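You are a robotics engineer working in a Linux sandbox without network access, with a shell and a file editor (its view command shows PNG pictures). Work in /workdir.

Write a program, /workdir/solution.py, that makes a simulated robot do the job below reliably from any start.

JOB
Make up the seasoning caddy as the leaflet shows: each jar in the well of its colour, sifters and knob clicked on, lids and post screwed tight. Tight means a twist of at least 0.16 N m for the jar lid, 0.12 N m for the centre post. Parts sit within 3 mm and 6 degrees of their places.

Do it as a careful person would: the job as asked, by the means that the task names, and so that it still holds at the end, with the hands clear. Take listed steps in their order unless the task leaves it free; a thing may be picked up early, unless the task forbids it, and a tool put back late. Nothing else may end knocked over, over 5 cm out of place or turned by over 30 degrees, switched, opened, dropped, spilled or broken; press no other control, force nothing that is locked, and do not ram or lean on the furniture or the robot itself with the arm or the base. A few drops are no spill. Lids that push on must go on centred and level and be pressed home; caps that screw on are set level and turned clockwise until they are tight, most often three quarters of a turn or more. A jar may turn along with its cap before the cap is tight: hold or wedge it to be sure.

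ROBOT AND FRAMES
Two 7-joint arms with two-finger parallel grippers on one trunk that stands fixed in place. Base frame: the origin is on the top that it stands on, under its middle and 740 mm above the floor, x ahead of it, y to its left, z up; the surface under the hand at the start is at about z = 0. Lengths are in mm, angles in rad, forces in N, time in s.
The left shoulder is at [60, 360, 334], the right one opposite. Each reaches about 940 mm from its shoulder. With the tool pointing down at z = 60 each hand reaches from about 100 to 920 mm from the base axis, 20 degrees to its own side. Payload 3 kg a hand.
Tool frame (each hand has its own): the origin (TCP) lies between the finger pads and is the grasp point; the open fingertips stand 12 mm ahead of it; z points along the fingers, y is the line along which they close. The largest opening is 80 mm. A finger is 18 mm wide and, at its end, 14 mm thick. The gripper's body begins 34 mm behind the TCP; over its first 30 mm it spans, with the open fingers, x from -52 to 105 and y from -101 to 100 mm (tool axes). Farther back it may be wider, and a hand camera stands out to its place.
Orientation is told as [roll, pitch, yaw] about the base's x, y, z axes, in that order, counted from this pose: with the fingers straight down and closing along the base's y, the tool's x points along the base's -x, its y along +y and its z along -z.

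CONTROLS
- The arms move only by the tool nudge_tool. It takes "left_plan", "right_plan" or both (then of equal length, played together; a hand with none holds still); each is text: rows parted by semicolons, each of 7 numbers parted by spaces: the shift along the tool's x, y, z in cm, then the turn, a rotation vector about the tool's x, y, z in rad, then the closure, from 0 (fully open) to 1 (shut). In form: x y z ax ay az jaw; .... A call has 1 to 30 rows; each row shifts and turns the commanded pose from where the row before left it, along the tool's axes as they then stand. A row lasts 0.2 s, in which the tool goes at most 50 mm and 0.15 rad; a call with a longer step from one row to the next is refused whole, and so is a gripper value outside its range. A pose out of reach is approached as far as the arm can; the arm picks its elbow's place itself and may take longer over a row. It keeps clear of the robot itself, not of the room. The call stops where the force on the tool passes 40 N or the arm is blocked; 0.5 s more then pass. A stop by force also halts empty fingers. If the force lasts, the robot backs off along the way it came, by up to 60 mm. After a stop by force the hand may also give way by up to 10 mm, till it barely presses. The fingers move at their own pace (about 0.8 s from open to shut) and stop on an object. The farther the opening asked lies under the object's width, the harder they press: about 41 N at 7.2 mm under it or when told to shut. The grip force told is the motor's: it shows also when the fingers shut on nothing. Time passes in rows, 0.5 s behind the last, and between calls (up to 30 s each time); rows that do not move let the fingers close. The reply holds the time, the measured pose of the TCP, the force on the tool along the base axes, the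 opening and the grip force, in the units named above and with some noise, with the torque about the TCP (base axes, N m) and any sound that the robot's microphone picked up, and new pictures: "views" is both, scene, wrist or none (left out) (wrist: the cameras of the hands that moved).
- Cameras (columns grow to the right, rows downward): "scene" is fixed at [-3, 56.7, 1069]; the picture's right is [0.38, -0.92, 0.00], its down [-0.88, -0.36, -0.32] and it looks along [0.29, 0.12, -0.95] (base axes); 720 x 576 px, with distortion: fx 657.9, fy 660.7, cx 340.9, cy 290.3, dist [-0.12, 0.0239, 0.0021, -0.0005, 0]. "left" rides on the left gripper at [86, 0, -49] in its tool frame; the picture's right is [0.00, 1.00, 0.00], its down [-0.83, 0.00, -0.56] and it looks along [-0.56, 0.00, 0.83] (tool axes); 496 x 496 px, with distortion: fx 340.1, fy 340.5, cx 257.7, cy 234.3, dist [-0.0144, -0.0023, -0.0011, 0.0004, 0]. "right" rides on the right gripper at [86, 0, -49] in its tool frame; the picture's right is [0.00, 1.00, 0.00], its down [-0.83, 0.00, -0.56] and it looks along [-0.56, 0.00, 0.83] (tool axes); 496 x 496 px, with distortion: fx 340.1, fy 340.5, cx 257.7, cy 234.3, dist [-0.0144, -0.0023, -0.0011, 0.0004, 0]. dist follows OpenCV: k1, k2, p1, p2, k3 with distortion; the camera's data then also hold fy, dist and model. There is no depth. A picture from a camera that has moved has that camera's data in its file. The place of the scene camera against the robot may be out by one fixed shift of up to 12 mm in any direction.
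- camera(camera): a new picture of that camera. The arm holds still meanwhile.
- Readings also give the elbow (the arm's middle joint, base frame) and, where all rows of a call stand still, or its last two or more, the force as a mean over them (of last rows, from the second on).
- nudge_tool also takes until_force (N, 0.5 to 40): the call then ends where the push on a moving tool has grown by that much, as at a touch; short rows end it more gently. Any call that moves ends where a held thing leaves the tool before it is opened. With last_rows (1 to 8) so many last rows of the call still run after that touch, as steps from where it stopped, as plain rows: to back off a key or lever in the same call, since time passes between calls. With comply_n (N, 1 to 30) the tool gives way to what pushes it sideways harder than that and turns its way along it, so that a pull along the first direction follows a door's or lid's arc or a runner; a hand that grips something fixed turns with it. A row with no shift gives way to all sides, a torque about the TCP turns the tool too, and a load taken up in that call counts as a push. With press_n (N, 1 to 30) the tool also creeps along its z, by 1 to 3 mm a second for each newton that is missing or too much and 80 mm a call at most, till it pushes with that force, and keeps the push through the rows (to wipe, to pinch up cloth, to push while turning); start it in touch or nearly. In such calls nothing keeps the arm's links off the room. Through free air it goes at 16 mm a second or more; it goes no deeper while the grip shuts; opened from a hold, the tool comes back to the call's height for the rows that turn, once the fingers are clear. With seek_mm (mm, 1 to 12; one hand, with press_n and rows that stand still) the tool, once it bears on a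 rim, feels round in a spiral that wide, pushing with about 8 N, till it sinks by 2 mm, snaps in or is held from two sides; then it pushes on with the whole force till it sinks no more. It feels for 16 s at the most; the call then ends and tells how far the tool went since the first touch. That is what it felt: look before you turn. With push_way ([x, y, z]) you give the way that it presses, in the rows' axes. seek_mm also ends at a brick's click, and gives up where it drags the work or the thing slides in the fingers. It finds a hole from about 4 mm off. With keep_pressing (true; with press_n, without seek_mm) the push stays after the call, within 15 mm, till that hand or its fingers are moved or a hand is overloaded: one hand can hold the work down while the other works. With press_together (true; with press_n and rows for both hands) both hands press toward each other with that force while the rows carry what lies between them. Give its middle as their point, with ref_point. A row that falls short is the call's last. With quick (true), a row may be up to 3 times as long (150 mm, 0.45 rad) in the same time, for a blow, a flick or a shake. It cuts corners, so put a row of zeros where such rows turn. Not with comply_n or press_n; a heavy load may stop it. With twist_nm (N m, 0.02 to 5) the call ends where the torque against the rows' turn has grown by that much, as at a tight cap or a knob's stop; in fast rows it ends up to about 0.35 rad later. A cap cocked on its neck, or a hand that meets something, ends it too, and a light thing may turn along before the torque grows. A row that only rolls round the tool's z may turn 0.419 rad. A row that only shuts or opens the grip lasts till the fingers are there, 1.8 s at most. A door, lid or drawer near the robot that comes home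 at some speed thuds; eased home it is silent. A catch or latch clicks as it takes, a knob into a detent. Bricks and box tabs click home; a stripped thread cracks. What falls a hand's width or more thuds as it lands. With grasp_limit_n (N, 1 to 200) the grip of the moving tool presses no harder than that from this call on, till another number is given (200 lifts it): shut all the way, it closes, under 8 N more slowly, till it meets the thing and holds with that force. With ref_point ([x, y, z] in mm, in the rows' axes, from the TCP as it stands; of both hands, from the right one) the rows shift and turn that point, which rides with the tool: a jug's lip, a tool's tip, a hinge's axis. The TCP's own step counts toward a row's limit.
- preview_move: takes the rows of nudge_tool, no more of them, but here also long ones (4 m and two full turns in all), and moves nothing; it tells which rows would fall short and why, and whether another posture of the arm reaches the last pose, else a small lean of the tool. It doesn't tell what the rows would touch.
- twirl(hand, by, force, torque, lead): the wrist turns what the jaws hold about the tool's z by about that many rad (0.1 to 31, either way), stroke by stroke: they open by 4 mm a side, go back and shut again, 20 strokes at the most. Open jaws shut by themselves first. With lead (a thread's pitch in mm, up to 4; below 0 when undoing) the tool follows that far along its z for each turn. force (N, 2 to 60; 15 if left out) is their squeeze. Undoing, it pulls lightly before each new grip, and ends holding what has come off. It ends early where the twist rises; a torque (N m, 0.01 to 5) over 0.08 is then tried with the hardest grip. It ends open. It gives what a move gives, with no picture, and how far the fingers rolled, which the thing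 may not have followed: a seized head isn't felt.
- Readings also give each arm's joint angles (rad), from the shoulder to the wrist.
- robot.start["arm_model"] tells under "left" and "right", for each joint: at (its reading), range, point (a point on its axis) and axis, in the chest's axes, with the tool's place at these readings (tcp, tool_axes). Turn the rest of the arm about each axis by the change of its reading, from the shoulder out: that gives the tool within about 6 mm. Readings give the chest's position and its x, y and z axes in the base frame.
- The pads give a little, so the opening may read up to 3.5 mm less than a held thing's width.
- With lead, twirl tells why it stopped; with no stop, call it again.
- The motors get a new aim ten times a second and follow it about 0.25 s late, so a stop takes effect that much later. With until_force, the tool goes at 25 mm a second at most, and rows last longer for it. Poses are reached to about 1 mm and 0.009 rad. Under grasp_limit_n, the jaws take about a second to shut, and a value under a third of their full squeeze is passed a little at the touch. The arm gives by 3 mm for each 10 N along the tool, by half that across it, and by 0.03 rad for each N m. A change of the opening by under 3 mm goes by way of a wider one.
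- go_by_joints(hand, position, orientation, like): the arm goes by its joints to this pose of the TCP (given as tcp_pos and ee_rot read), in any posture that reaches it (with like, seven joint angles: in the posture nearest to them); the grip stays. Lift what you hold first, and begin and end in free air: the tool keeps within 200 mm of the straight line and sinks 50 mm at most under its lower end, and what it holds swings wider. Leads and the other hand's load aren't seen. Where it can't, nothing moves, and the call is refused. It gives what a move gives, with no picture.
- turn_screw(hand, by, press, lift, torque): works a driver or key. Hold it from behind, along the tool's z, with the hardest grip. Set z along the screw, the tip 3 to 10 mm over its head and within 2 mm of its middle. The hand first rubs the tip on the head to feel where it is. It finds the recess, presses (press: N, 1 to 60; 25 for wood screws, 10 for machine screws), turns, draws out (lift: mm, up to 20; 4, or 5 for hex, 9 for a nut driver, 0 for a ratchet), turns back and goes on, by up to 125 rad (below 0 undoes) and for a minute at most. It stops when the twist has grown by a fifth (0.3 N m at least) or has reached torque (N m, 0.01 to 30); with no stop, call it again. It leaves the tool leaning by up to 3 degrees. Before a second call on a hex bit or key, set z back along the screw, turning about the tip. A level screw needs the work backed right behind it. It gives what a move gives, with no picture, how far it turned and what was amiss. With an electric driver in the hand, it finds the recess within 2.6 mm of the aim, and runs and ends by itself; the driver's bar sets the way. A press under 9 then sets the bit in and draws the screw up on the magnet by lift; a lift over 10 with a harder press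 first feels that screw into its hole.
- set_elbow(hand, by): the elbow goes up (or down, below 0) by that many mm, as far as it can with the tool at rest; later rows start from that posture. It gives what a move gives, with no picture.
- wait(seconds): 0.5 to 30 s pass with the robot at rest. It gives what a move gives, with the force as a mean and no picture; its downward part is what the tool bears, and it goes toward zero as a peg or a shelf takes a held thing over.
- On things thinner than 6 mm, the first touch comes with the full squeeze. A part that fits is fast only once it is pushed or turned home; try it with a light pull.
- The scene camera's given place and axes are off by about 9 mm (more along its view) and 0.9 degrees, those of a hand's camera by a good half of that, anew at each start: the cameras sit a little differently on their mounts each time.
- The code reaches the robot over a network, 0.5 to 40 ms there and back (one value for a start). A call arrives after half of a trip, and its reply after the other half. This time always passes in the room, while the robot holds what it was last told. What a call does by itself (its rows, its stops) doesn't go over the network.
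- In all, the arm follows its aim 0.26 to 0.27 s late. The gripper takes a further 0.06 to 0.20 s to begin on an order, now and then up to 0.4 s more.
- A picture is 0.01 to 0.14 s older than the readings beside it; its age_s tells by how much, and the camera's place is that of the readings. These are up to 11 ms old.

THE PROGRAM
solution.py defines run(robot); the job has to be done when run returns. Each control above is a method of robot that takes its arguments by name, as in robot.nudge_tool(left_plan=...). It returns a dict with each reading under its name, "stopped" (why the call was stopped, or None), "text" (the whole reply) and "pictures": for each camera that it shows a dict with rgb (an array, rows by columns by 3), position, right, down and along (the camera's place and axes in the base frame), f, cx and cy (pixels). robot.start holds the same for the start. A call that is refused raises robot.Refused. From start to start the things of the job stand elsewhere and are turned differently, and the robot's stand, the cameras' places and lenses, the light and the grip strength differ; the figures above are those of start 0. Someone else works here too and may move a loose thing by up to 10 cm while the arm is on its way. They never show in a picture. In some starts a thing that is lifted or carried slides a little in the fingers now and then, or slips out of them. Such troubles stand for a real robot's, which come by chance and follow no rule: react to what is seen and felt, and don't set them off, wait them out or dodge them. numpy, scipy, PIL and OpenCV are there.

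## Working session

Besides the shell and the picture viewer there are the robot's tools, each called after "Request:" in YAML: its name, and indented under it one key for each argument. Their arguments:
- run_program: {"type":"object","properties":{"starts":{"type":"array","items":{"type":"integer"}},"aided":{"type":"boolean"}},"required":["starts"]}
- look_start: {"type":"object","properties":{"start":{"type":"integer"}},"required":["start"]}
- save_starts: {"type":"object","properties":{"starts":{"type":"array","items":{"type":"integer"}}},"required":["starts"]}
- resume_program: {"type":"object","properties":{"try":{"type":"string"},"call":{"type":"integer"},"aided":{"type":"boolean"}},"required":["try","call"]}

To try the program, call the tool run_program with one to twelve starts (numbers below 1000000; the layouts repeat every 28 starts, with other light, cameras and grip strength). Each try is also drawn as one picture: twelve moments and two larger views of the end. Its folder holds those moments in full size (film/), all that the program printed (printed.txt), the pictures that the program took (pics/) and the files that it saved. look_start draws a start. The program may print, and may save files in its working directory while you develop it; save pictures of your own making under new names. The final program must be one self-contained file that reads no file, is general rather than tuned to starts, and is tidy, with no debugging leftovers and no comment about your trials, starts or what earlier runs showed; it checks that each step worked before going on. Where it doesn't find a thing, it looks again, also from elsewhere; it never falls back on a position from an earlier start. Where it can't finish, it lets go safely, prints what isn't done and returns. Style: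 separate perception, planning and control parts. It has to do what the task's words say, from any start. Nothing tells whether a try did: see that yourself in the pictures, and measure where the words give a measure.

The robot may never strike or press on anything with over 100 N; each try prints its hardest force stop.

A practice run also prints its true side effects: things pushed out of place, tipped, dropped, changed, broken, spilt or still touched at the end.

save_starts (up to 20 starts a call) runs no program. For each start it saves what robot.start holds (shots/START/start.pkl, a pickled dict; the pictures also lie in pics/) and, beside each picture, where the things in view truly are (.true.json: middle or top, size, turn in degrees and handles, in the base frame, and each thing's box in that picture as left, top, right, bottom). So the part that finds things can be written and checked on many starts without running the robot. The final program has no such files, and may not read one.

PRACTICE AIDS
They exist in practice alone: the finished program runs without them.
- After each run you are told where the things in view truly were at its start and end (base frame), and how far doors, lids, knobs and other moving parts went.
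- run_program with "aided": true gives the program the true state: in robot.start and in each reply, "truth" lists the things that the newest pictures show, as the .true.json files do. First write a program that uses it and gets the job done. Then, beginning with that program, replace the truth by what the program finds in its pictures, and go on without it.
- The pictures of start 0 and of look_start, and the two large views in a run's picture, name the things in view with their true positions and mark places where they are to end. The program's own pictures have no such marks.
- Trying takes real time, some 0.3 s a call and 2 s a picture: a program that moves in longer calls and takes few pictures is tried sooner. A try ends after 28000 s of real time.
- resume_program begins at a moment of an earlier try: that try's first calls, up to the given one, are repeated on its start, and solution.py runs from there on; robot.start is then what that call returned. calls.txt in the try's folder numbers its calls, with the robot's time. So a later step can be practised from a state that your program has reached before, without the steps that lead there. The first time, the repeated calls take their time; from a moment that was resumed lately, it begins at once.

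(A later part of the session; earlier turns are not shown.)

```bash
cd /workdir && cat src/s6_skills.py
```

```text
# ======================================================================================================
# Control: travelling and looking
# ======================================================================================================

CRUISE, BLIND_CRUISE = 120.0, 300.0         # how high the hand and its load travel, after and before the survey
SEARCH_ORDER = [colour + " jar" for colour in COLOURS] + ["post", "knob", "lid", "sifter"]


class Missing(Trouble):
    """A part is not where it was believed to be."""

    def __init__(self, part):
        super().__init__(f"the {part.name} is not where it was")
        self.part = part


class Stuck(Missing):
    """No hand can get at a part where it is believed to be."""

    def __str__(self):
        return f"the {self.part.name} cannot be brought to its place"


class Dropped(Trouble):
    """A part has left the fingers about this place."""

    def __init__(self, part, spot):
        super().__init__(f"the {part.name} slipped out of the fingers")
        self.spot = spot


@dataclass(eq=False)
class Load:
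    """A part in a hand; poses are in the tool frame."""
    hand: str
    part: Part
    pose: np.ndarray
    looks_like: np.ndarray      # its pose as the hand's camera made it out
    last_felt: np.ndarray       # where (base frame) the fingers last felt it
    sag: float = 0.0            # how much lower it may hang than it seems to

    @property
    def grasp(self):
        tool = inverse(self.pose)
        return Grasp(tool[2, 3], np.arctan2(-tool[0, 2], -tool[2, 2]), tool[0, 3])

    def balls(self):
        return carry_balls(self.pose, self.part.shape.balls)


class Scout:
    """Moves the arms through the room, one at a time, and finds things with their cameras."""

    def __init__(self, robot):
        self.rig, self.rng = Rig(robot), np.random.default_rng(0)
        self.scene = Scene(np.concatenate([self.rig.balls(hand) for hand in HANDS]), self.rng)
        self.planner = Planner(self.scene, self.rig.joints)
        pictures = robot.start["pictures"]
        self.cameras = {hand: Camera(inverse(self.rig.tool(hand)) @ given_pose(pictures[hand])) for hand in HANDS}
        self.survey_views = [self.view(hand, pictures[hand]) for hand in HANDS]
        self.cruise, self.parked, self.load = BLIND_CRUISE, set(), None
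        self.bumps = {hand: [] for hand in HANDS}       # postures in which an arm has met something unknown
        self.last_seen = {}                             # about where a part of some name went missing

    def forget(self, part, spot):
        """Notes that a part has to be sought, near a spot first."""
        self.scene.parts = [other for other in self.scene.parts if other is not part]
        self.last_seen[part.name] = spot

    def view(self, hand, picture=None):
        """A picture of a hand's camera, with what the robot itself and the leaflets hide in it."""
        view = View(picture or self.rig.picture(hand), self.cameras[hand], self.rig.tool(hand))
        fingers = self.rig.balls(hand)[-2 * len(FINGER_BALLS):] + [0, 0, 0, 2]
        links = ARMS[hand].balls(self.rig.joints(hand))[0][LINK_OF_BALL < 4]
        view.fixed_depth = view.depth_with(np.concatenate([
            fingers, links, self.rig.balls(other_hand(hand)), balls_at(STAND[::3], 10),
            balls_at(self.scene.leaflets, 8)]))
        return view

    def check_load(self):
        load = self.load
        here = self.rig.tool(load.hand)[:3, 3]
        if not self.rig.holds(load.hand):
            raise Dropped(load.part, (load.last_felt + here) / 2)
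        load.last_felt = here

    def back_off(self, hand, origin, aim):
        """Takes an arm back that has met something between two postures, and notes an obstacle there."""
        arm, here = ARMS[hand], self.rig.joints(hand)
        heading = unit((arm.tool(here + 0.05 * (aim - origin)) - arm.tool(here))[:3, 3])
        obstacle = place(arm.tool(here), HAND_BALLS[:, :3]) + 25 * heading
        self.scene.clutter = np.r_[self.scene.clutter, obstacle]
        self.bumps[hand].append(here)
        self.rig.glide(hand, origin)
        if sum(map(len, self.bumps.values())) > 2:
            raise Unsafe("the arms keep meeting things that were not seen")

    def travel(self, hand, goals):
        """Takes an arm to the first of these postures that it finds a way to; returns that one's index."""
        self.parked.discard(hand)
        load = self.load if self.load and self.load.hand == hand else None
        room, refused = self.planner.room(hand, other_joints=self.rig.joints(other_hand(hand))), []
        for index, goal in [*enumerate(goals[:4])] * 2:
            way = Route(room, self.rig.joints(hand), goal, self.rig.opening(hand), load and load.balls(),
                        self.cruise, refused + self.bumps[hand], self.rng).find()
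            for joints in way:
                before = self.rig.joints(hand)
                try:
                    self.rig.glide(hand, joints)
                except Refusal:
                    refused.append(joints)
                    break
                except Bump:
                    self.planner.barred[hand].append(goal)
                    self.back_off(hand, before, joints)
                    raise
                if load:
                    self.check_load()
                if joints is way[-1]:
                    return index
        self.planner.barred[hand] += list(goals[:4])
        raise Trouble(f"there is no way for the {hand} arm")

    def park(self, hand):
        if hand not in self.parked:
            self.travel(hand, plan_rest(Room(hand, self.scene.points(), self.scene.walls, None)))
            self.parked.add(hand)
            self.planner.rest[hand] = self.rig.joints(hand)

    def go(self, hand, goals):
        self.park(other_hand(hand))
        return self.travel(hand, goals)

    def look(self, target, distances, hands=HANDS, unlike=(), **manner):
        """A view of a place from the first distance that allows one, unlike the given views; or None."""
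        eyes = [view.pose[:3, 3] for view in unlike]
        for distance in distances:
            plans = {hand: plan_look(self.planner.room(hand), self.cameras[hand].mount, np.asarray(target, float),
                                     distance, self.rig.joints(hand), self.rig.opening(hand), eyes, **manner)
                     for hand in hands}
            costs = {hand: plans[hand][0][0] + (hand in self.parked) + 10 * self.cameras[hand].dazzled
                     for hand in hands if plans[hand]}
            for hand in sorted(costs, key=costs.get):
                try:
                    self.go(hand, [joints for _, joints in plans[hand]])
                    return self.view(hand)
                except Trouble:
                    continue
        return None

    def look_around(self, target, distances, count, hands=HANDS):
        """Views of a place from several sides."""
        views = []
        for _ in range(count):
            views += filter(None, [self.look(target, distances, hands, views)])
        return views

    def scan(self, rows, distance, first_y):
        """Views of the whole table from above; each hand works outwards as far as it sees the table go on."""
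        views = []
        for hand, side in zip(HANDS, (1, -1)):
            for step in range(5):
                y = first_y + side * 250 * (step + (side > 0))
                _, left, right = self.scene.table.extent()
                if step and not right + 100 < y < left - 30:
                    break
                for x in rows[::(-1) ** step]:
                    views += filter(None, [self.look([x, y, 0], [distance], [hand], floor=self.cruise, steep=2.5)])
                self.scene.map_table(self.survey_views + views)
        self.survey_views += views
        return views

    def survey(self):
        """Maps the table, finds the parts and learns how the cameras sit."""
        for hand, side in (("right", -1), ("left", 1)):
            self.park(other_hand(hand))
            tools = shift([360, side * 330, 430]) @ rot_z(side * np.array([1.2, 1.0, 1.4])) @ TOOL_DOWN
            costs, postures = self.planner.room(hand).best_postures(tools)
            self.go(hand, postures[np.isfinite(costs)])
            self.survey_views.append(self.view(hand))
            self.scene.map_table(self.survey_views)
        self.scan((450, 170), 470, 0)
        views = self.survey_views
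        align_cameras(views, list(self.cameras.values()))
        self.scene.map_table(views)
        self.scene.map_leaflets(views)
        if not self.scene.find_caddy(views) and not self.scene.find_caddy(self.scan((310,), 400, -125)):
            raise Trouble("the caddy is nowhere to be seen")
        for name in SEARCH_ORDER:
            self.scene.find(name, views, tumbled=False)
        self.scene.map_clutter(views)
        self.cruise = CRUISE
        self.parked.clear()
        self.scene.calibrate(views + self.close_views("right") + self.close_views("left"), list(self.cameras.values()))
        self.park("right")

    def close_views(self, hand):
        """Views from all round the caddy and a small part, which tell how a hand's camera sits."""
        views = self.look_around(self.scene.caddy.middle, (220, 300, 400), 3, [hand])
        small = [part for part in self.scene.parts if part.stands and part.kind in ("sifter", "lid")]
        for part in sorted(small, key=lambda part: abs(length((part.middle - SHOULDER[hand])[:2]) - 480))[:1]:
            views += self.look_around(part.middle, (160, 220), 3, [hand])
        return views

    def search(self, name, around):
        """Looks for a lacking part near a place, from more and more sides, then all over the table."""
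        if around is not None:
            views = []
            for distances in ((220, 300, 380), (220, 300, 380), (320, 400), (420, 500)):
                views += filter(None, [self.look([*around[:2], 20], distances, unlike=views)])
                if len(views) > 1 and self.scene.find(name, views, around, 60 * len(views)):
                    return
        for rows, first_y in (((330, 90), -125), ((540, 250), -60)):
            if self.scene.find(name, self.scan(rows, 400, first_y)):
                return
        raise Trouble(f"a {name} is nowhere to be seen")

    def find_caddy_again(self, reach):
        for distances in ((260, 340, 420), (400, 480)):
            views = self.look_around(self.scene.caddy.middle, distances, 2)
            if views and self.scene.refind_caddy(views, reach):
                return
        raise Trouble("the caddy is not where it was")

    def inspect(self, part):
        """Looks closely at a pile of mounted parts, and forgets from the top down those that are not there."""
        pile = self.scene.pile(part)[-1].stack()[:-1]
        views = self.look_around(pile[0].middle, (170, 240, 320), 3)
        for other in takewhile(lambda other: len(views) > 1 and self.scene.is_gone(other, views), pile):
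            self.forget(other, other.middle)


# ======================================================================================================
# Control: handling the parts
# ======================================================================================================

class Fit(NamedTuple):
    """How a kind of part goes on.  Heights count from its final place."""
    entry: float                # where it meets what it goes on
    push: float                 # the force that it gets
    rest: float = 0.0           # where a threaded part rests before it is turned
    pitch: float = 0.0
    twist: float = 0.0          # the torque (N m) that it gets


FITS = {"jar": Fit(18.0, 6), "sifter": Fit(6.5, 14), "knob": Fit(11.0, 16),
        "lid": Fit(18.6, 5, rest=5.0, pitch=4.0, twist=0.38), "post": Fit(12.0, 5, rest=3.0, pitch=1.0, twist=0.27)}


class Fitter(Scout):
    """Picks parts up and fits them."""

    def reach_for(self, part, hold, shut=False):
        """Brings the open fingers round a part, or the shut ones to it; returns its pose, turned to suit the grasp."""
        hand, top = hold.hand, self.scene.pile(part)[-1]
        before, stood = top.pose, part.stands
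        self.rig.set_opening(hand, 0 if shut else opening_for(part))
        self.go(hand, [hold.approach])
        if not self.scene.confirm(top, self.view(hand)):
            raise Missing(part)
        motion = top.pose @ inverse(before)
        tool = clear_of_floor(motion @ hold.tool, part)
        if angle_between(tool, hold.tool) > 0.13 or length((tool - hold.tool)[:3, 3]) > 12 or stood > part.stands:
            raise Trouble(f"the {part.name} lies otherwise than it seemed from afar")
        legs = [(tool @ shift(-UP * back), pace) for back, pace in ((APPROACH - 8, 4), (6, 5), (0, 2))]
        try:
            if not self.rig.sweep(hand, legs, until_force=5):
                self.rig.trim(hand, tool, 1.0)
            elif self.rig.distance(hand, tool) < 3:
                self.rig.trim(hand, self.rig.tool(hand) @ shift(-1.5 * UP))
            else:
                raise Trouble(f"the fingers met something on their way to the {part.name}")
        except Trouble:
            part.sights = []
            self.planner.barred[hand].append(hold.joints)
            self.rig.sweep(hand, [(tool @ shift(-UP * APPROACH), 8)])
            raise
        return motion @ hold.pose

    def grip(self, hand, part, askew=False):
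        self.rig.set_opening(hand, 0)
        if not self.rig.grips(hand, part.kind, askew):
            self.let_go(hand, part.kind)
            raise Missing(part)

    def let_go(self, hand, kind):
        self.rig.set_opening(hand, max(OPENING[kind], self.rig.opening(hand) + 10))
        self.rig.slide(hand, -APPROACH * self.rig.tool(hand)[:3, 2])

    def take_up(self, hand, part, pose):
        """Notes a gripped part as the load: the pads have squared it up and centred it between them."""
        tool = self.rig.tool(hand)
        pose = inverse(tool) @ pose
        pose = turned_onto(pose[:3, 1], np.array([0, 1, 0])) @ pose
        pose[1, 3] = 0
        self.scene.parts = [other for other in self.scene.parts if other is not part]
        self.load = Load(hand, part, pose, held_pose(part.name, pose, self.view(hand), tool, False), tool[:3, 3])

    def pick(self, part, hold):
        pose = self.reach_for(part, hold)
        self.grip(hold.hand, part, askew=True)
        self.take_up(hold.hand, part, pose)
        for offset in hold.exit:
            self.rig.slide(hold.hand, offset)
        self.check_load()

    def view_past_load(self):
        """A view from the loaded hand; it also shows whether the load has slid in the fingers."""
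        load = self.load
        self.check_load()
        view, tool = self.view(load.hand), self.rig.tool(load.hand)
        seen = held_pose(load.part.name, load.looks_like, view, tool)
        slide = seen @ inverse(load.looks_like)
        cloud = place(load.pose, load.part.shape.cloud)
        if length(place(slide, cloud) - cloud).max() > 1.5:
            load.pose, load.looks_like = slide @ load.pose, seen
        view.fixed_depth = view.depth_with(carry_balls(tool, load.balls()))
        return view

    def load_offset(self, pose):
        """From a pose to where the load is."""
        return (self.rig.tool(self.load.hand) @ self.load.pose - pose)[:3, 3]

    def lower(self, pose, entry, force):
        """Lowers the load till it bears with a force, gently from `entry` above a pose on."""
        load = self.load
        tool, early = pose @ inverse(load.pose), 22 if load.part.shape.height > 50 else 8
        self.rig.trim(load.hand, shift(UP * (entry + early + load.sag)) @ tool)
        near, beyond = (shift(UP * height) @ tool for height in (entry + 3, -9))
        self.rig.sweep(load.hand, [(near, 4), (beyond, max(1.2, (entry + 12) / 16))], until_force=force)
        self.check_load()

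    def leave_load(self, pose, base=None):
        part, self.load = self.load.part, None
        part.pose, part.base, part.sights = pose, base, []
        self.scene.parts.append(part)

    def set_down(self, holds=()):
        """Stands the load on a free spot of the table, or failing that leaves it there as it lay before."""
        load = self.load
        for upright in (True, False):
            holds = holds or sorted(self.planner.table_holds(load.hand, load.part, [load.grasp], upright=upright),
                                    key=lambda hold: hold.cost)
        if not holds:
            raise Trouble(f"there is no room to put the {load.part.name} down")
        pose = holds[self.go(load.hand, [hold.hover for hold in holds])].pose
        self.view_past_load()
        self.lower(pose, 4, 4)
        height = self.load_offset(pose)[2]
        if height > load.sag + 7:
            load.sag = height
            self.scene.clutter = np.r_[self.scene.clutter, place(pose, grid([-20, 20], [-20, 20], [10]))]
            self.rig.slide(load.hand, HOVER * UP)
            raise Trouble(f"the {load.part.name} met something above the table")
        self.leave_load(at_rest(Part(load.part.name, pose)))
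        self.let_go(load.hand, load.part.kind)

    def unload(self):
        """Lowers a load, if there is one, gently on to whatever is under it."""
        if load := self.load:
            self.load, lowest = None, Part(load.part.name, self.rig.tool(load.hand) @ load.pose).floor
            try:
                self.rig.slide(load.hand, -(lowest + 5) * UP, 4, until_force=4)
            finally:
                self.let_go(load.hand, load.part.kind)

    def shove(self, part, hold):
        """Drags or pushes a part over the table with the shut fingers; afterwards it has to be sought."""
        hand, rig = hold.hand, self.rig
        on_top = fingertips(hold.tool, 0)[:, 2].min() > part.middle[2] + 5
        self.reach_for(part, hold, shut=True)
        self.planner.barred[hand].append(hold.joints)
        try:
            if on_top:
                rig.slide(hand, -12 * UP, 1.5, until_force=3)
                rig.nudge(hand, [np.eye(4)] * 6, **rig.pressing(hand, 13))
            rig.slide(hand, hold.exit[0], 4, **rig.pressing(hand, 13) if on_top else {"until_force": 12})
        finally:
            self.forget(part, part.middle + 0.7 * (rig.tool(hand) - hold.tool)[:3, 3])
            rig.slide(hand, -APPROACH * rig.tool(hand)[:3, 2], 8)

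    def turn_over(self):
        """Hands a load that is held by its foot over to the other hand."""
        load = self.load
        giver, taker, part = load.hand, other_hand(load.hand), load.part
        giving, taking = self.planner.handover(giver, part.name, inverse(load.pose))
        self.go(giver, [giving])
        self.rig.set_opening(taker, OPENING[part.kind])
        self.travel(taker, [taking])
        self.view_past_load()
        pose = self.rig.tool(giver) @ load.pose @ rot_z(np.pi / 2)
        tool = pose @ grasps_of(part.name, "fitting")[0].tool
        if not self.rig.sweep(taker, [(tool @ shift(-UP * 50), 5), (tool, 4)], until_force=5):
            self.rig.set_opening(taker, 0)
        if not self.rig.grips(taker, part.kind):
            self.let_go(taker, part.kind)
            raise Trouble(f"the {taker} hand could not take the {part.name}")
        self.let_go(giver, part.kind)
        self.take_up(taker, part, pose)

    def sight_seat(self, seat):
        """Checks the seat's place, and the load's, from above the seat."""
        view, scene = self.view_past_load(), self.scene
        if not scene.confirm(seat.base, view):
            if not scene.refind_caddy([view], 12):
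                raise Missing(seat.base)
            scene.confirm(seat.base, view)

    def insert(self, pose, base):
        """Pushes the load into a pose, feeling for the way in if it bears on a rim.  Returns its pose, if it is in."""
        hand, fit = self.load.hand, FITS[self.load.part.kind]
        clicks = self.load.part.kind in ("sifter", "knob")

        def is_in():
            clicked = any("snap" in sound for sound in self.rig.sounds)
            if not clicked and self.load_offset(pose)[2] < -7:
                self.rig.slide(hand, (HOVER + 9) * UP, 6)
                raise Missing(base)
            return clicks and clicked or self.load_offset(pose)[2] < (1.5 if clicks else 3.5)

        self.rig.sounds.clear()
        self.lower(pose, fit.entry - fit.rest, fit.push)
        if is_in():
            return pose
        self.rig.feel_in(hand, max(fit.push, 10))
        self.check_load()
        if not is_in():
            self.view_past_load()
        return shift(self.load_offset(pose) * [1, 1, 0]) @ pose if is_in() else None

    def mount(self, seat, holds):
        """Brings the load to its seat, fits it there and lets go."""
        hand, part, fit = self.load.hand, self.load.part, FITS[self.load.part.kind]
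        offsets = [inverse(seat.pose) @ hold.pose @ shift(UP * fit.rest) for hold in holds]
        chosen = self.go(hand, [hold.hover for hold in holds])
        for _ in range(2):
            self.sight_seat(seat)
            aim = seat.pose @ offsets[chosen]
            tool = aim @ inverse(self.load.pose)
            if lean(inverse(holds[chosen].tool) @ tool) > 0.12 or not self.rig.grips(hand, part.kind):
                raise Trouble(f"the {part.name} has shifted in the fingers")
            pose = self.insert(aim, seat.base)
            if pose is not None:
                self.leave_load(pose, seat.base)
                part.turned, part.slack = 0.0, fit.pitch > 0
                return self.screw(hand, part) if part.slack else self.let_go(hand, part.kind)
            self.rig.slide(hand, UP * max(HOVER - fit.rest - self.load_offset(aim)[2], 10), 6)
        raise Trouble(f"the {part.name} does not go on")

    def grip_anew(self, hand, part, way):
        """Opens the fingers, turns as far as can be about a part on its thread, and grips it again."""
        angle, (_, tilt, yaw) = way * self.planner.free_turn(hand, part, way), angles_of(self.rig.tool(hand))
        grasp = min(grasps_of(part.name, "fitting"), key=lambda grasp: abs(grasp.tilt - tilt))
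        self.rig.set_opening(hand, OPENING[part.kind] + 5)
        if grasp.tilt:
            self.rig.turn(hand, part.middle, angle, 0.12)
        else:
            self.rig.roll(hand, -angle)
        self.rig.trim(hand, shift(part.pose[:3, 3]) @ rot_z(yaw + angle) @ grasp.tool, 0.8)
        self.rig.set_opening(hand, 0)
        if not self.rig.grips(hand, part.kind):
            raise Missing(part)

    def stroke(self, hand, part, angle, pace, limit=None):
        """Turns a part on its thread by up to an angle, clockwise if below 0.  Tells whether the twist met a limit."""
        way, fit, rig = np.sign(angle), FITS[part.kind], self.rig
        by_the_tips = (rig.tool(hand) - part.pose)[2, 3] > GRASP_HEIGHTS[part.kind][0] + 7
        if by_the_tips or self.planner.free_turn(hand, part, way) < min(abs(angle), 0.5):
            self.grip_anew(hand, part, -way)
        angle, before = way * min(abs(angle), self.planner.free_turn(hand, part, way)), rig.tool(hand)
        options = {"twist_nm": max(limit - rig.torque(hand), 0.1), "press_n": 4} if limit else {}
        stop = rig.turn(hand, part.middle, angle, pace, **options) if abs(angle) > 0.15 else "no room"
        made = -way * angle_between(before, rig.tool(hand))
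        sunk = np.clip(np.array([part.turned, part.turned + made]) * fit.pitch / TURN, 0, fit.rest)
        part.pose, part.turned = shift(UP * (sunk[0] - sunk[1])) @ part.pose, part.turned + made
        if "torque" in stop or limit and rig.torque(hand) > limit:
            return True
        if stop or abs(made) < 0.1:
            self.planner.barred[hand].append(rig.joints(hand))
            raise Trouble(f"the {hand} hand cannot turn the {part.name} on from there")
        return False

    def screw(self, hand, part):
        """Turns a gripped part clockwise, briskly at first and slowly at the end, till it is tight; then lets go."""
        fit, resisted = FITS[part.kind], False
        full = fit.rest / fit.pitch * TURN
        try:
            while part.slack and part.turned < 2 * full:
                if not resisted and part.turned < full - 1.4:
                    resisted = self.stroke(hand, part, part.turned - full + 1, 0.1, 0.6 * fit.twist)
                elif not self.stroke(hand, part, -0.45, 0.015, fit.twist):
                    resisted = False
                elif part.turned > 0.8 * full:
                    part.slack = False
                else:
                    break
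            if part.slack:
                self.take_off(hand, part)
                raise Trouble(f"the {part.name} did not sit right on its thread")
        finally:
            if not self.load:
                self.let_go(hand, part.kind)

    def take_off(self, hand, part):
        """Unscrews a gripped part and lifts it; it is the load again if it has come free."""
        part.turned = min(part.turned, 1.2 * FITS[part.kind].rest / FITS[part.kind].pitch * TURN)
        while part.turned > -0.8:
            self.stroke(hand, part, max(part.turned, 0) + 1.2, 0.1)
        tool = self.rig.tool(hand)
        if self.rig.slide(hand, HOVER * UP, 3, until_force=6):
            self.rig.sweep(hand, [(tool, 3)], until_force=8)
        else:
            part.base, part.slack = None, False
            self.take_up(hand, part, shift(HOVER * UP + part.pose[:3, 3]) @ rot_z(angles_of(tool)[2]))

    def tighten(self, part):
        """Takes hold of a part that was left slack on its thread, and screws it on."""
        hold = cheapest([hold for hand in HANDS for hold in self.planner.picks(hand, part, "fitting", part.stack())])
        if not hold:
            raise Trouble(f"the slack {part.name} is out of reach")
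        self.reach_for(part, hold)
        self.grip(hold.hand, part)
        self.screw(hold.hand, part)

    def move_caddy(self, jar, hold, motions):
        """Drags the caddy over the table by a jar in its well."""
        hand = hold.hand
        self.reach_for(jar, hold)
        self.grip(hand, jar)
        start = self.rig.tool(hand)
        tools = np.concatenate([[start], shift(2 * UP) @ motions @ start])
        try:
            self.rig.sweep(hand, [(tool, 10.5) for tool in tools[1:]])
        finally:
            moved = self.rig.tool(hand) @ inverse(start) @ self.scene.caddy.pose
            yaw = np.arctan2(moved[1, 0], moved[0, 0])
            self.scene.move(self.scene.caddy, shift(moved[:3, 3] * [1, 1, 0]) @ rot_z(yaw))
            self.let_go(hand, "jar")
        self.find_caddy_again(24)
```

```bash
cd /workdir && cat src/s7_job.py src/s5_rig.py; ls runs/049_start217/pics | wc -l; ls runs/049_start217/pics | tail -8; cat runs/049_start217/pics/$(ls runs/049_start217/pics | grep json | tail -1)
```

```text
# ======================================================================================================
# The job
# ======================================================================================================

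STEPS = ("jar", "sifter", "lid", "post", "knob")        # the leaflet's order
PATIENCE = 90                                           # moves that one of them may take; a setback counts as several


class Job(Fitter):
    """Makes up the caddy, and recovers from what goes wrong on the way."""

    def carry_out(self, move):
        self.pick(move.part, move.pick)
        if move.seat:
            self.mount(move.seat, move.puts)
            if not self.step_at_hand():
                self.inspect(move.part)
        elif move.puts:
            self.set_down(move.puts)
        else:
            self.turn_over()
            self.set_down()

    def advance(self, kind):
        """Makes one move towards filling the seats for a kind of part."""
        scene, planner = self.scene, self.planner
        seats = scene.open_seats(kind)
        if scene.slack_parts():
            return self.tighten(scene.slack_parts()[0])
        puts = {key: holds for key in product(HANDS, seats) if (holds := planner.seat_holds(*key))}
        in_reach = {seat for _, seat in puts}
        last_handle = kind == "lid" and len(in_reach) == 1 and (len(seats) > 1 or not planner.middle_in_reach())
        if last_handle and (turn := planner.caddy_move(seats)):
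            return self.move_caddy(*turn)
        for name in {seat.name for seat in in_reach}:
            if not scene.loose(name) or name in self.last_seen:
                return self.search(name, self.last_seen.pop(name, None))
        if move := planner.next_move(puts):
            return self.carry_out(move)
        if len(in_reach) < len(seats) and (turn := planner.caddy_move([s for s in seats if s not in in_reach])):
            return self.move_caddy(*turn)
        stuck = [part for part in scene.parts if not part.base and part.name in {seat.name for seat in in_reach}]
        for part in stuck:
            if hold := planner.shove(part):
                return self.shove(part, hold)
        raise Stuck(stuck[self.rng.integers(len(stuck))]) if stuck else Trouble(f"no place for a {kind} is in reach")

    def recover(self, trouble):
        """Frees the hands after a setback, and looks for what has gone missing."""
        if self.load:
            hand, part = self.load.hand, self.load.part
            self.rig.wait()
            try:
                self.check_load()
                self.set_down()
            except Dropped as drop:
                self.load = None
                self.forget(part, drop.spot)
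                self.rig.set_opening(hand, OPENING[part.kind])
        if isinstance(trouble, Missing):
            part = trouble.part
            if self.scene.caddy not in part.stack():
                return self.forget(part, part.middle)
            self.find_caddy_again(108)
            if part.base:
                self.inspect(part)

    def step_at_hand(self):
        """The first of the leaflet's steps that isn't done, or None."""
        slack = [part.kind for part in self.scene.slack_parts()]
        return next((kind for kind in STEPS if kind in slack or self.scene.open_seats(kind)), None)

    def make_up(self):
        effort, trouble = dict.fromkeys(STEPS, 0), None
        while kind := self.step_at_hand():
            if effort[kind] > PATIENCE:
                raise Trouble(f"the {kind} step was given up")
            effort[kind] += 1
            try:
                if trouble:
                    self.recover(trouble)
                    trouble = None
                else:
                    self.advance(kind)
            except (Trouble, ValueError, IndexError) as setback:
                print(f"Setback: {setback}")
                effort[kind], trouble = effort[kind] + (12 if isinstance(setback, Stuck) else 2), trouble or setback

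    def withdraw(self):
        """Puts down what is held and takes both hands clear."""
        for action in [self.set_down] * bool(self.load) + [self.unload] + [partial(self.park, h) for h in HANDS]:
            try:
                action()
            except (Trouble, Unsafe) as trouble:
                print(f"While withdrawing: {trouble}")

    def report(self):
        mounted = [part.name for part in self.scene.parts if part.base and not part.slack]
        undone = [f"{NEEDED[name] - mounted.count(name)} x {name}" for name in SEARCH_ORDER
                  if mounted.count(name) < NEEDED[name]]
        print("Not fitted: " + ", ".join(undone) if undone else "The caddy is made up.")


def run(robot):
    job = Job(robot)
    try:
        job.survey()
        job.make_up()
    except (Trouble, Unsafe) as trouble:
        print(f"Stopped: {trouble}")
    finally:
        job.withdraw()
        job.report()


# ======================================================================================================
# Control: the robot's calls
# ======================================================================================================

class Refusal(Trouble):
    """The robot turned a call down; nothing has moved."""


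class Bump(Trouble):
    """An arm has met something on its way."""


class Rig:
    """The robot's controls, with its latest readings."""

    def __init__(self, robot):
        self.robot, self.state = robot, robot.start
        self.jaw = {hand: min(max(1 - self.opening(hand) / 80, 0), 1) for hand in HANDS}
        self.sounds = []

    def tool(self, hand):
        return pose_from_reading(self.state[hand + "_tcp_pos"], self.state[hand + "_ee_rot"])

    def joints(self, hand):
        return np.array(self.state[hand + "_joint angles"])

    def opening(self, hand):
        return self.state[hand + "_opening"]

    def torque(self, hand):
        """The twist that works against a clockwise turn of the hand, seen from above."""
        return max(self.state[hand + "_torque"][2], 0.0)

    def holds(self, hand):
        """Whether there is anything between the shut fingers."""
        return self.jaw[hand] == 1 and self.opening(hand) > 8

    def grips(self, hand, kind, askew=False):
        """Whether the shut fingers are as far apart as a part of this kind is wide, or as a jar is askew."""
        excess = self.opening(hand) - WIDTH[kind]
        return self.holds(hand) and -3.5 < excess < (14.5 if askew and kind == "jar" else 3.5)

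    def distance(self, hand, tool):
        """How far the tool is from a pose; a turn counts as it shows 50 mm from the TCP."""
        return max(length((self.tool(hand) - tool)[:3, 3]), 50 * angle_between(self.tool(hand), tool))

    def balls(self, hand):
        """Balls that fill an arm, its hand and its fingers."""
        return np.concatenate([ARMS[hand].balls(self.joints(hand))[0],
                               carry_balls(self.tool(hand), hand_balls(self.opening(hand)))])

    def _call(self, control, **arguments):
        try:
            reply = getattr(self.robot, control)(**arguments)
        except self.robot.Refused as refusal:
            raise Refusal(f"{control} was refused: {refusal}") from None
        if "left_tcp_pos" in reply:
            self.state = reply
        if reply.get("heard"):
            self.sounds.append(str(reply["heard"]))
        return reply

    def picture(self, hand):
        return self._call("camera", camera=hand)["pictures"][hand]

    def wait(self):
        self._call("wait", seconds=1.0)

    def glide(self, hand, joints, tool=None):
        """Goes by the joints to a posture, or to a tool pose in the posture nearest to it."""
        tool = ARMS[hand].tool(joints) if tool is None else tool
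        reply = self._call("go_by_joints", hand=hand, position=tool[:3, 3].tolist(),
                           orientation=angles_of(tool).tolist(), like=np.asarray(joints).tolist())
        if any(word in str(reply["stopped"]) for word in ("force", "blocked")):
            raise Bump(f"the {hand} arm met something")
        if reply["stopped"] or self.distance(hand, tool) > 6:
            raise Trouble(f"the {hand} arm did not arrive: {reply['stopped']}")

    def trim(self, hand, tool, within=0.6):
        """Goes a short way to a tool pose; by the joints, which is the more exact, if the robot will."""
        try:
            for _ in range(2):
                if self.distance(hand, tool) > within:
                    self.glide(hand, self.joints(hand), tool)
        except Refusal:
            if self.sweep(hand, [(tool, 3)], until_force=8):
                raise Trouble(f"the {hand} hand met something") from None

    def nudge(self, hand, steps, **options):
        """Plays steps (poses relative to the tool), in as few calls as may be; tells why, if one was stopped."""
        rows = [" ".join(f"{number:.5f}" for number in (*(untwist(step) / [10, 10, 10, 1, 1, 1]), self.jaw[hand]))
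                for step in steps]
        for first in range(0, len(rows), 30):
            reply = self._call("nudge_tool", **{hand + "_plan": "; ".join(rows[first:first + 30])}, **options)
            if reply["stopped"]:
                return str(reply["stopped"])
        return ""

    def sweep(self, hand, legs, **options):
        """Goes straight from pose to pose; each comes with its pace in mm per row."""
        here, steps = self.tool(hand), []
        for goal, pace in legs:
            change = untwist(inverse(here) @ goal)
            rows = int(max(length(change[:3]) / pace, length(change[3:]) / min(pace / 100, 0.14))) + 1
            between = twist(np.linspace(0, 1, rows + 1)[:, None] * change)
            here, steps = goal, steps + list(inverse(between[:-1]) @ between[1:])
        stopped = self.nudge(hand, steps, **options)
        if not stopped and self.distance(hand, here) > 10:
            raise Trouble(f"the {hand} arm fell short of its aim")
        return stopped

    def slide(self, hand, offset, pace=12.0, **options):
        """Shifts the tool by an offset given in base axes."""
        return self.sweep(hand, [(shift(offset) @ self.tool(hand), pace)], **options)

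    def turn(self, hand, centre, angle, pace, **options):
        """Turns the tool about the upright line through a point, by `pace` rad per row."""
        rows, tool = int(abs(angle) / pace - 1e-6) + 1, self.tool(hand)
        return self.nudge(hand, [inverse(tool) @ about(centre, rot_z(angle / rows)) @ tool] * rows, **options)

    def roll(self, hand, angle):
        """Turns the tool briskly about its own axis."""
        rows = int(abs(angle) / 0.38) + 1
        self.nudge(hand, [rot_z(angle / rows)] * rows)

    def pressing(self, hand, force):
        """The options that make a move push straight down with a force."""
        return {"press_n": force, "push_way": (-self.tool(hand)[2, :3]).tolist()}

    def feel_in(self, hand, force):
        """Pushes down and feels round for a way in."""
        self.nudge(hand, [np.eye(4)] * 3, seek_mm=4, **self.pressing(hand, force))

    def set_opening(self, hand, opening):
        jaw = min(max(1 - opening / 80, 0), 1)
        if jaw != self.jaw[hand] or opening and abs(self.opening(hand) - opening) > 3:
            self.jaw[hand] = jaw
            self.nudge(hand, [np.eye(4)])
322
895_left.json
895_left.png
902_left.json
902_left.png
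904_left.json
904_left.png
906_left.json
906_left.png
{"position": [253.4, 507.9, 313.7], "right": [0.0013, 1.0, -0.0009], "down": [0.8264, -0.0007, 0.5631], "along": [0.5631, -0.0016, -0.8264], "f": 340.1, "cx": 257.7, "cy": 234.3, "fy": 340.5, "dist": [-0.0144, -0.0023, -0.0011, 0.0004, 0], "model": "radial", "age_s": 0.036}
```

```bash
cd /workdir && python -m dev.some 049_start217 -72 1000 m217.png
```

```text
160
```

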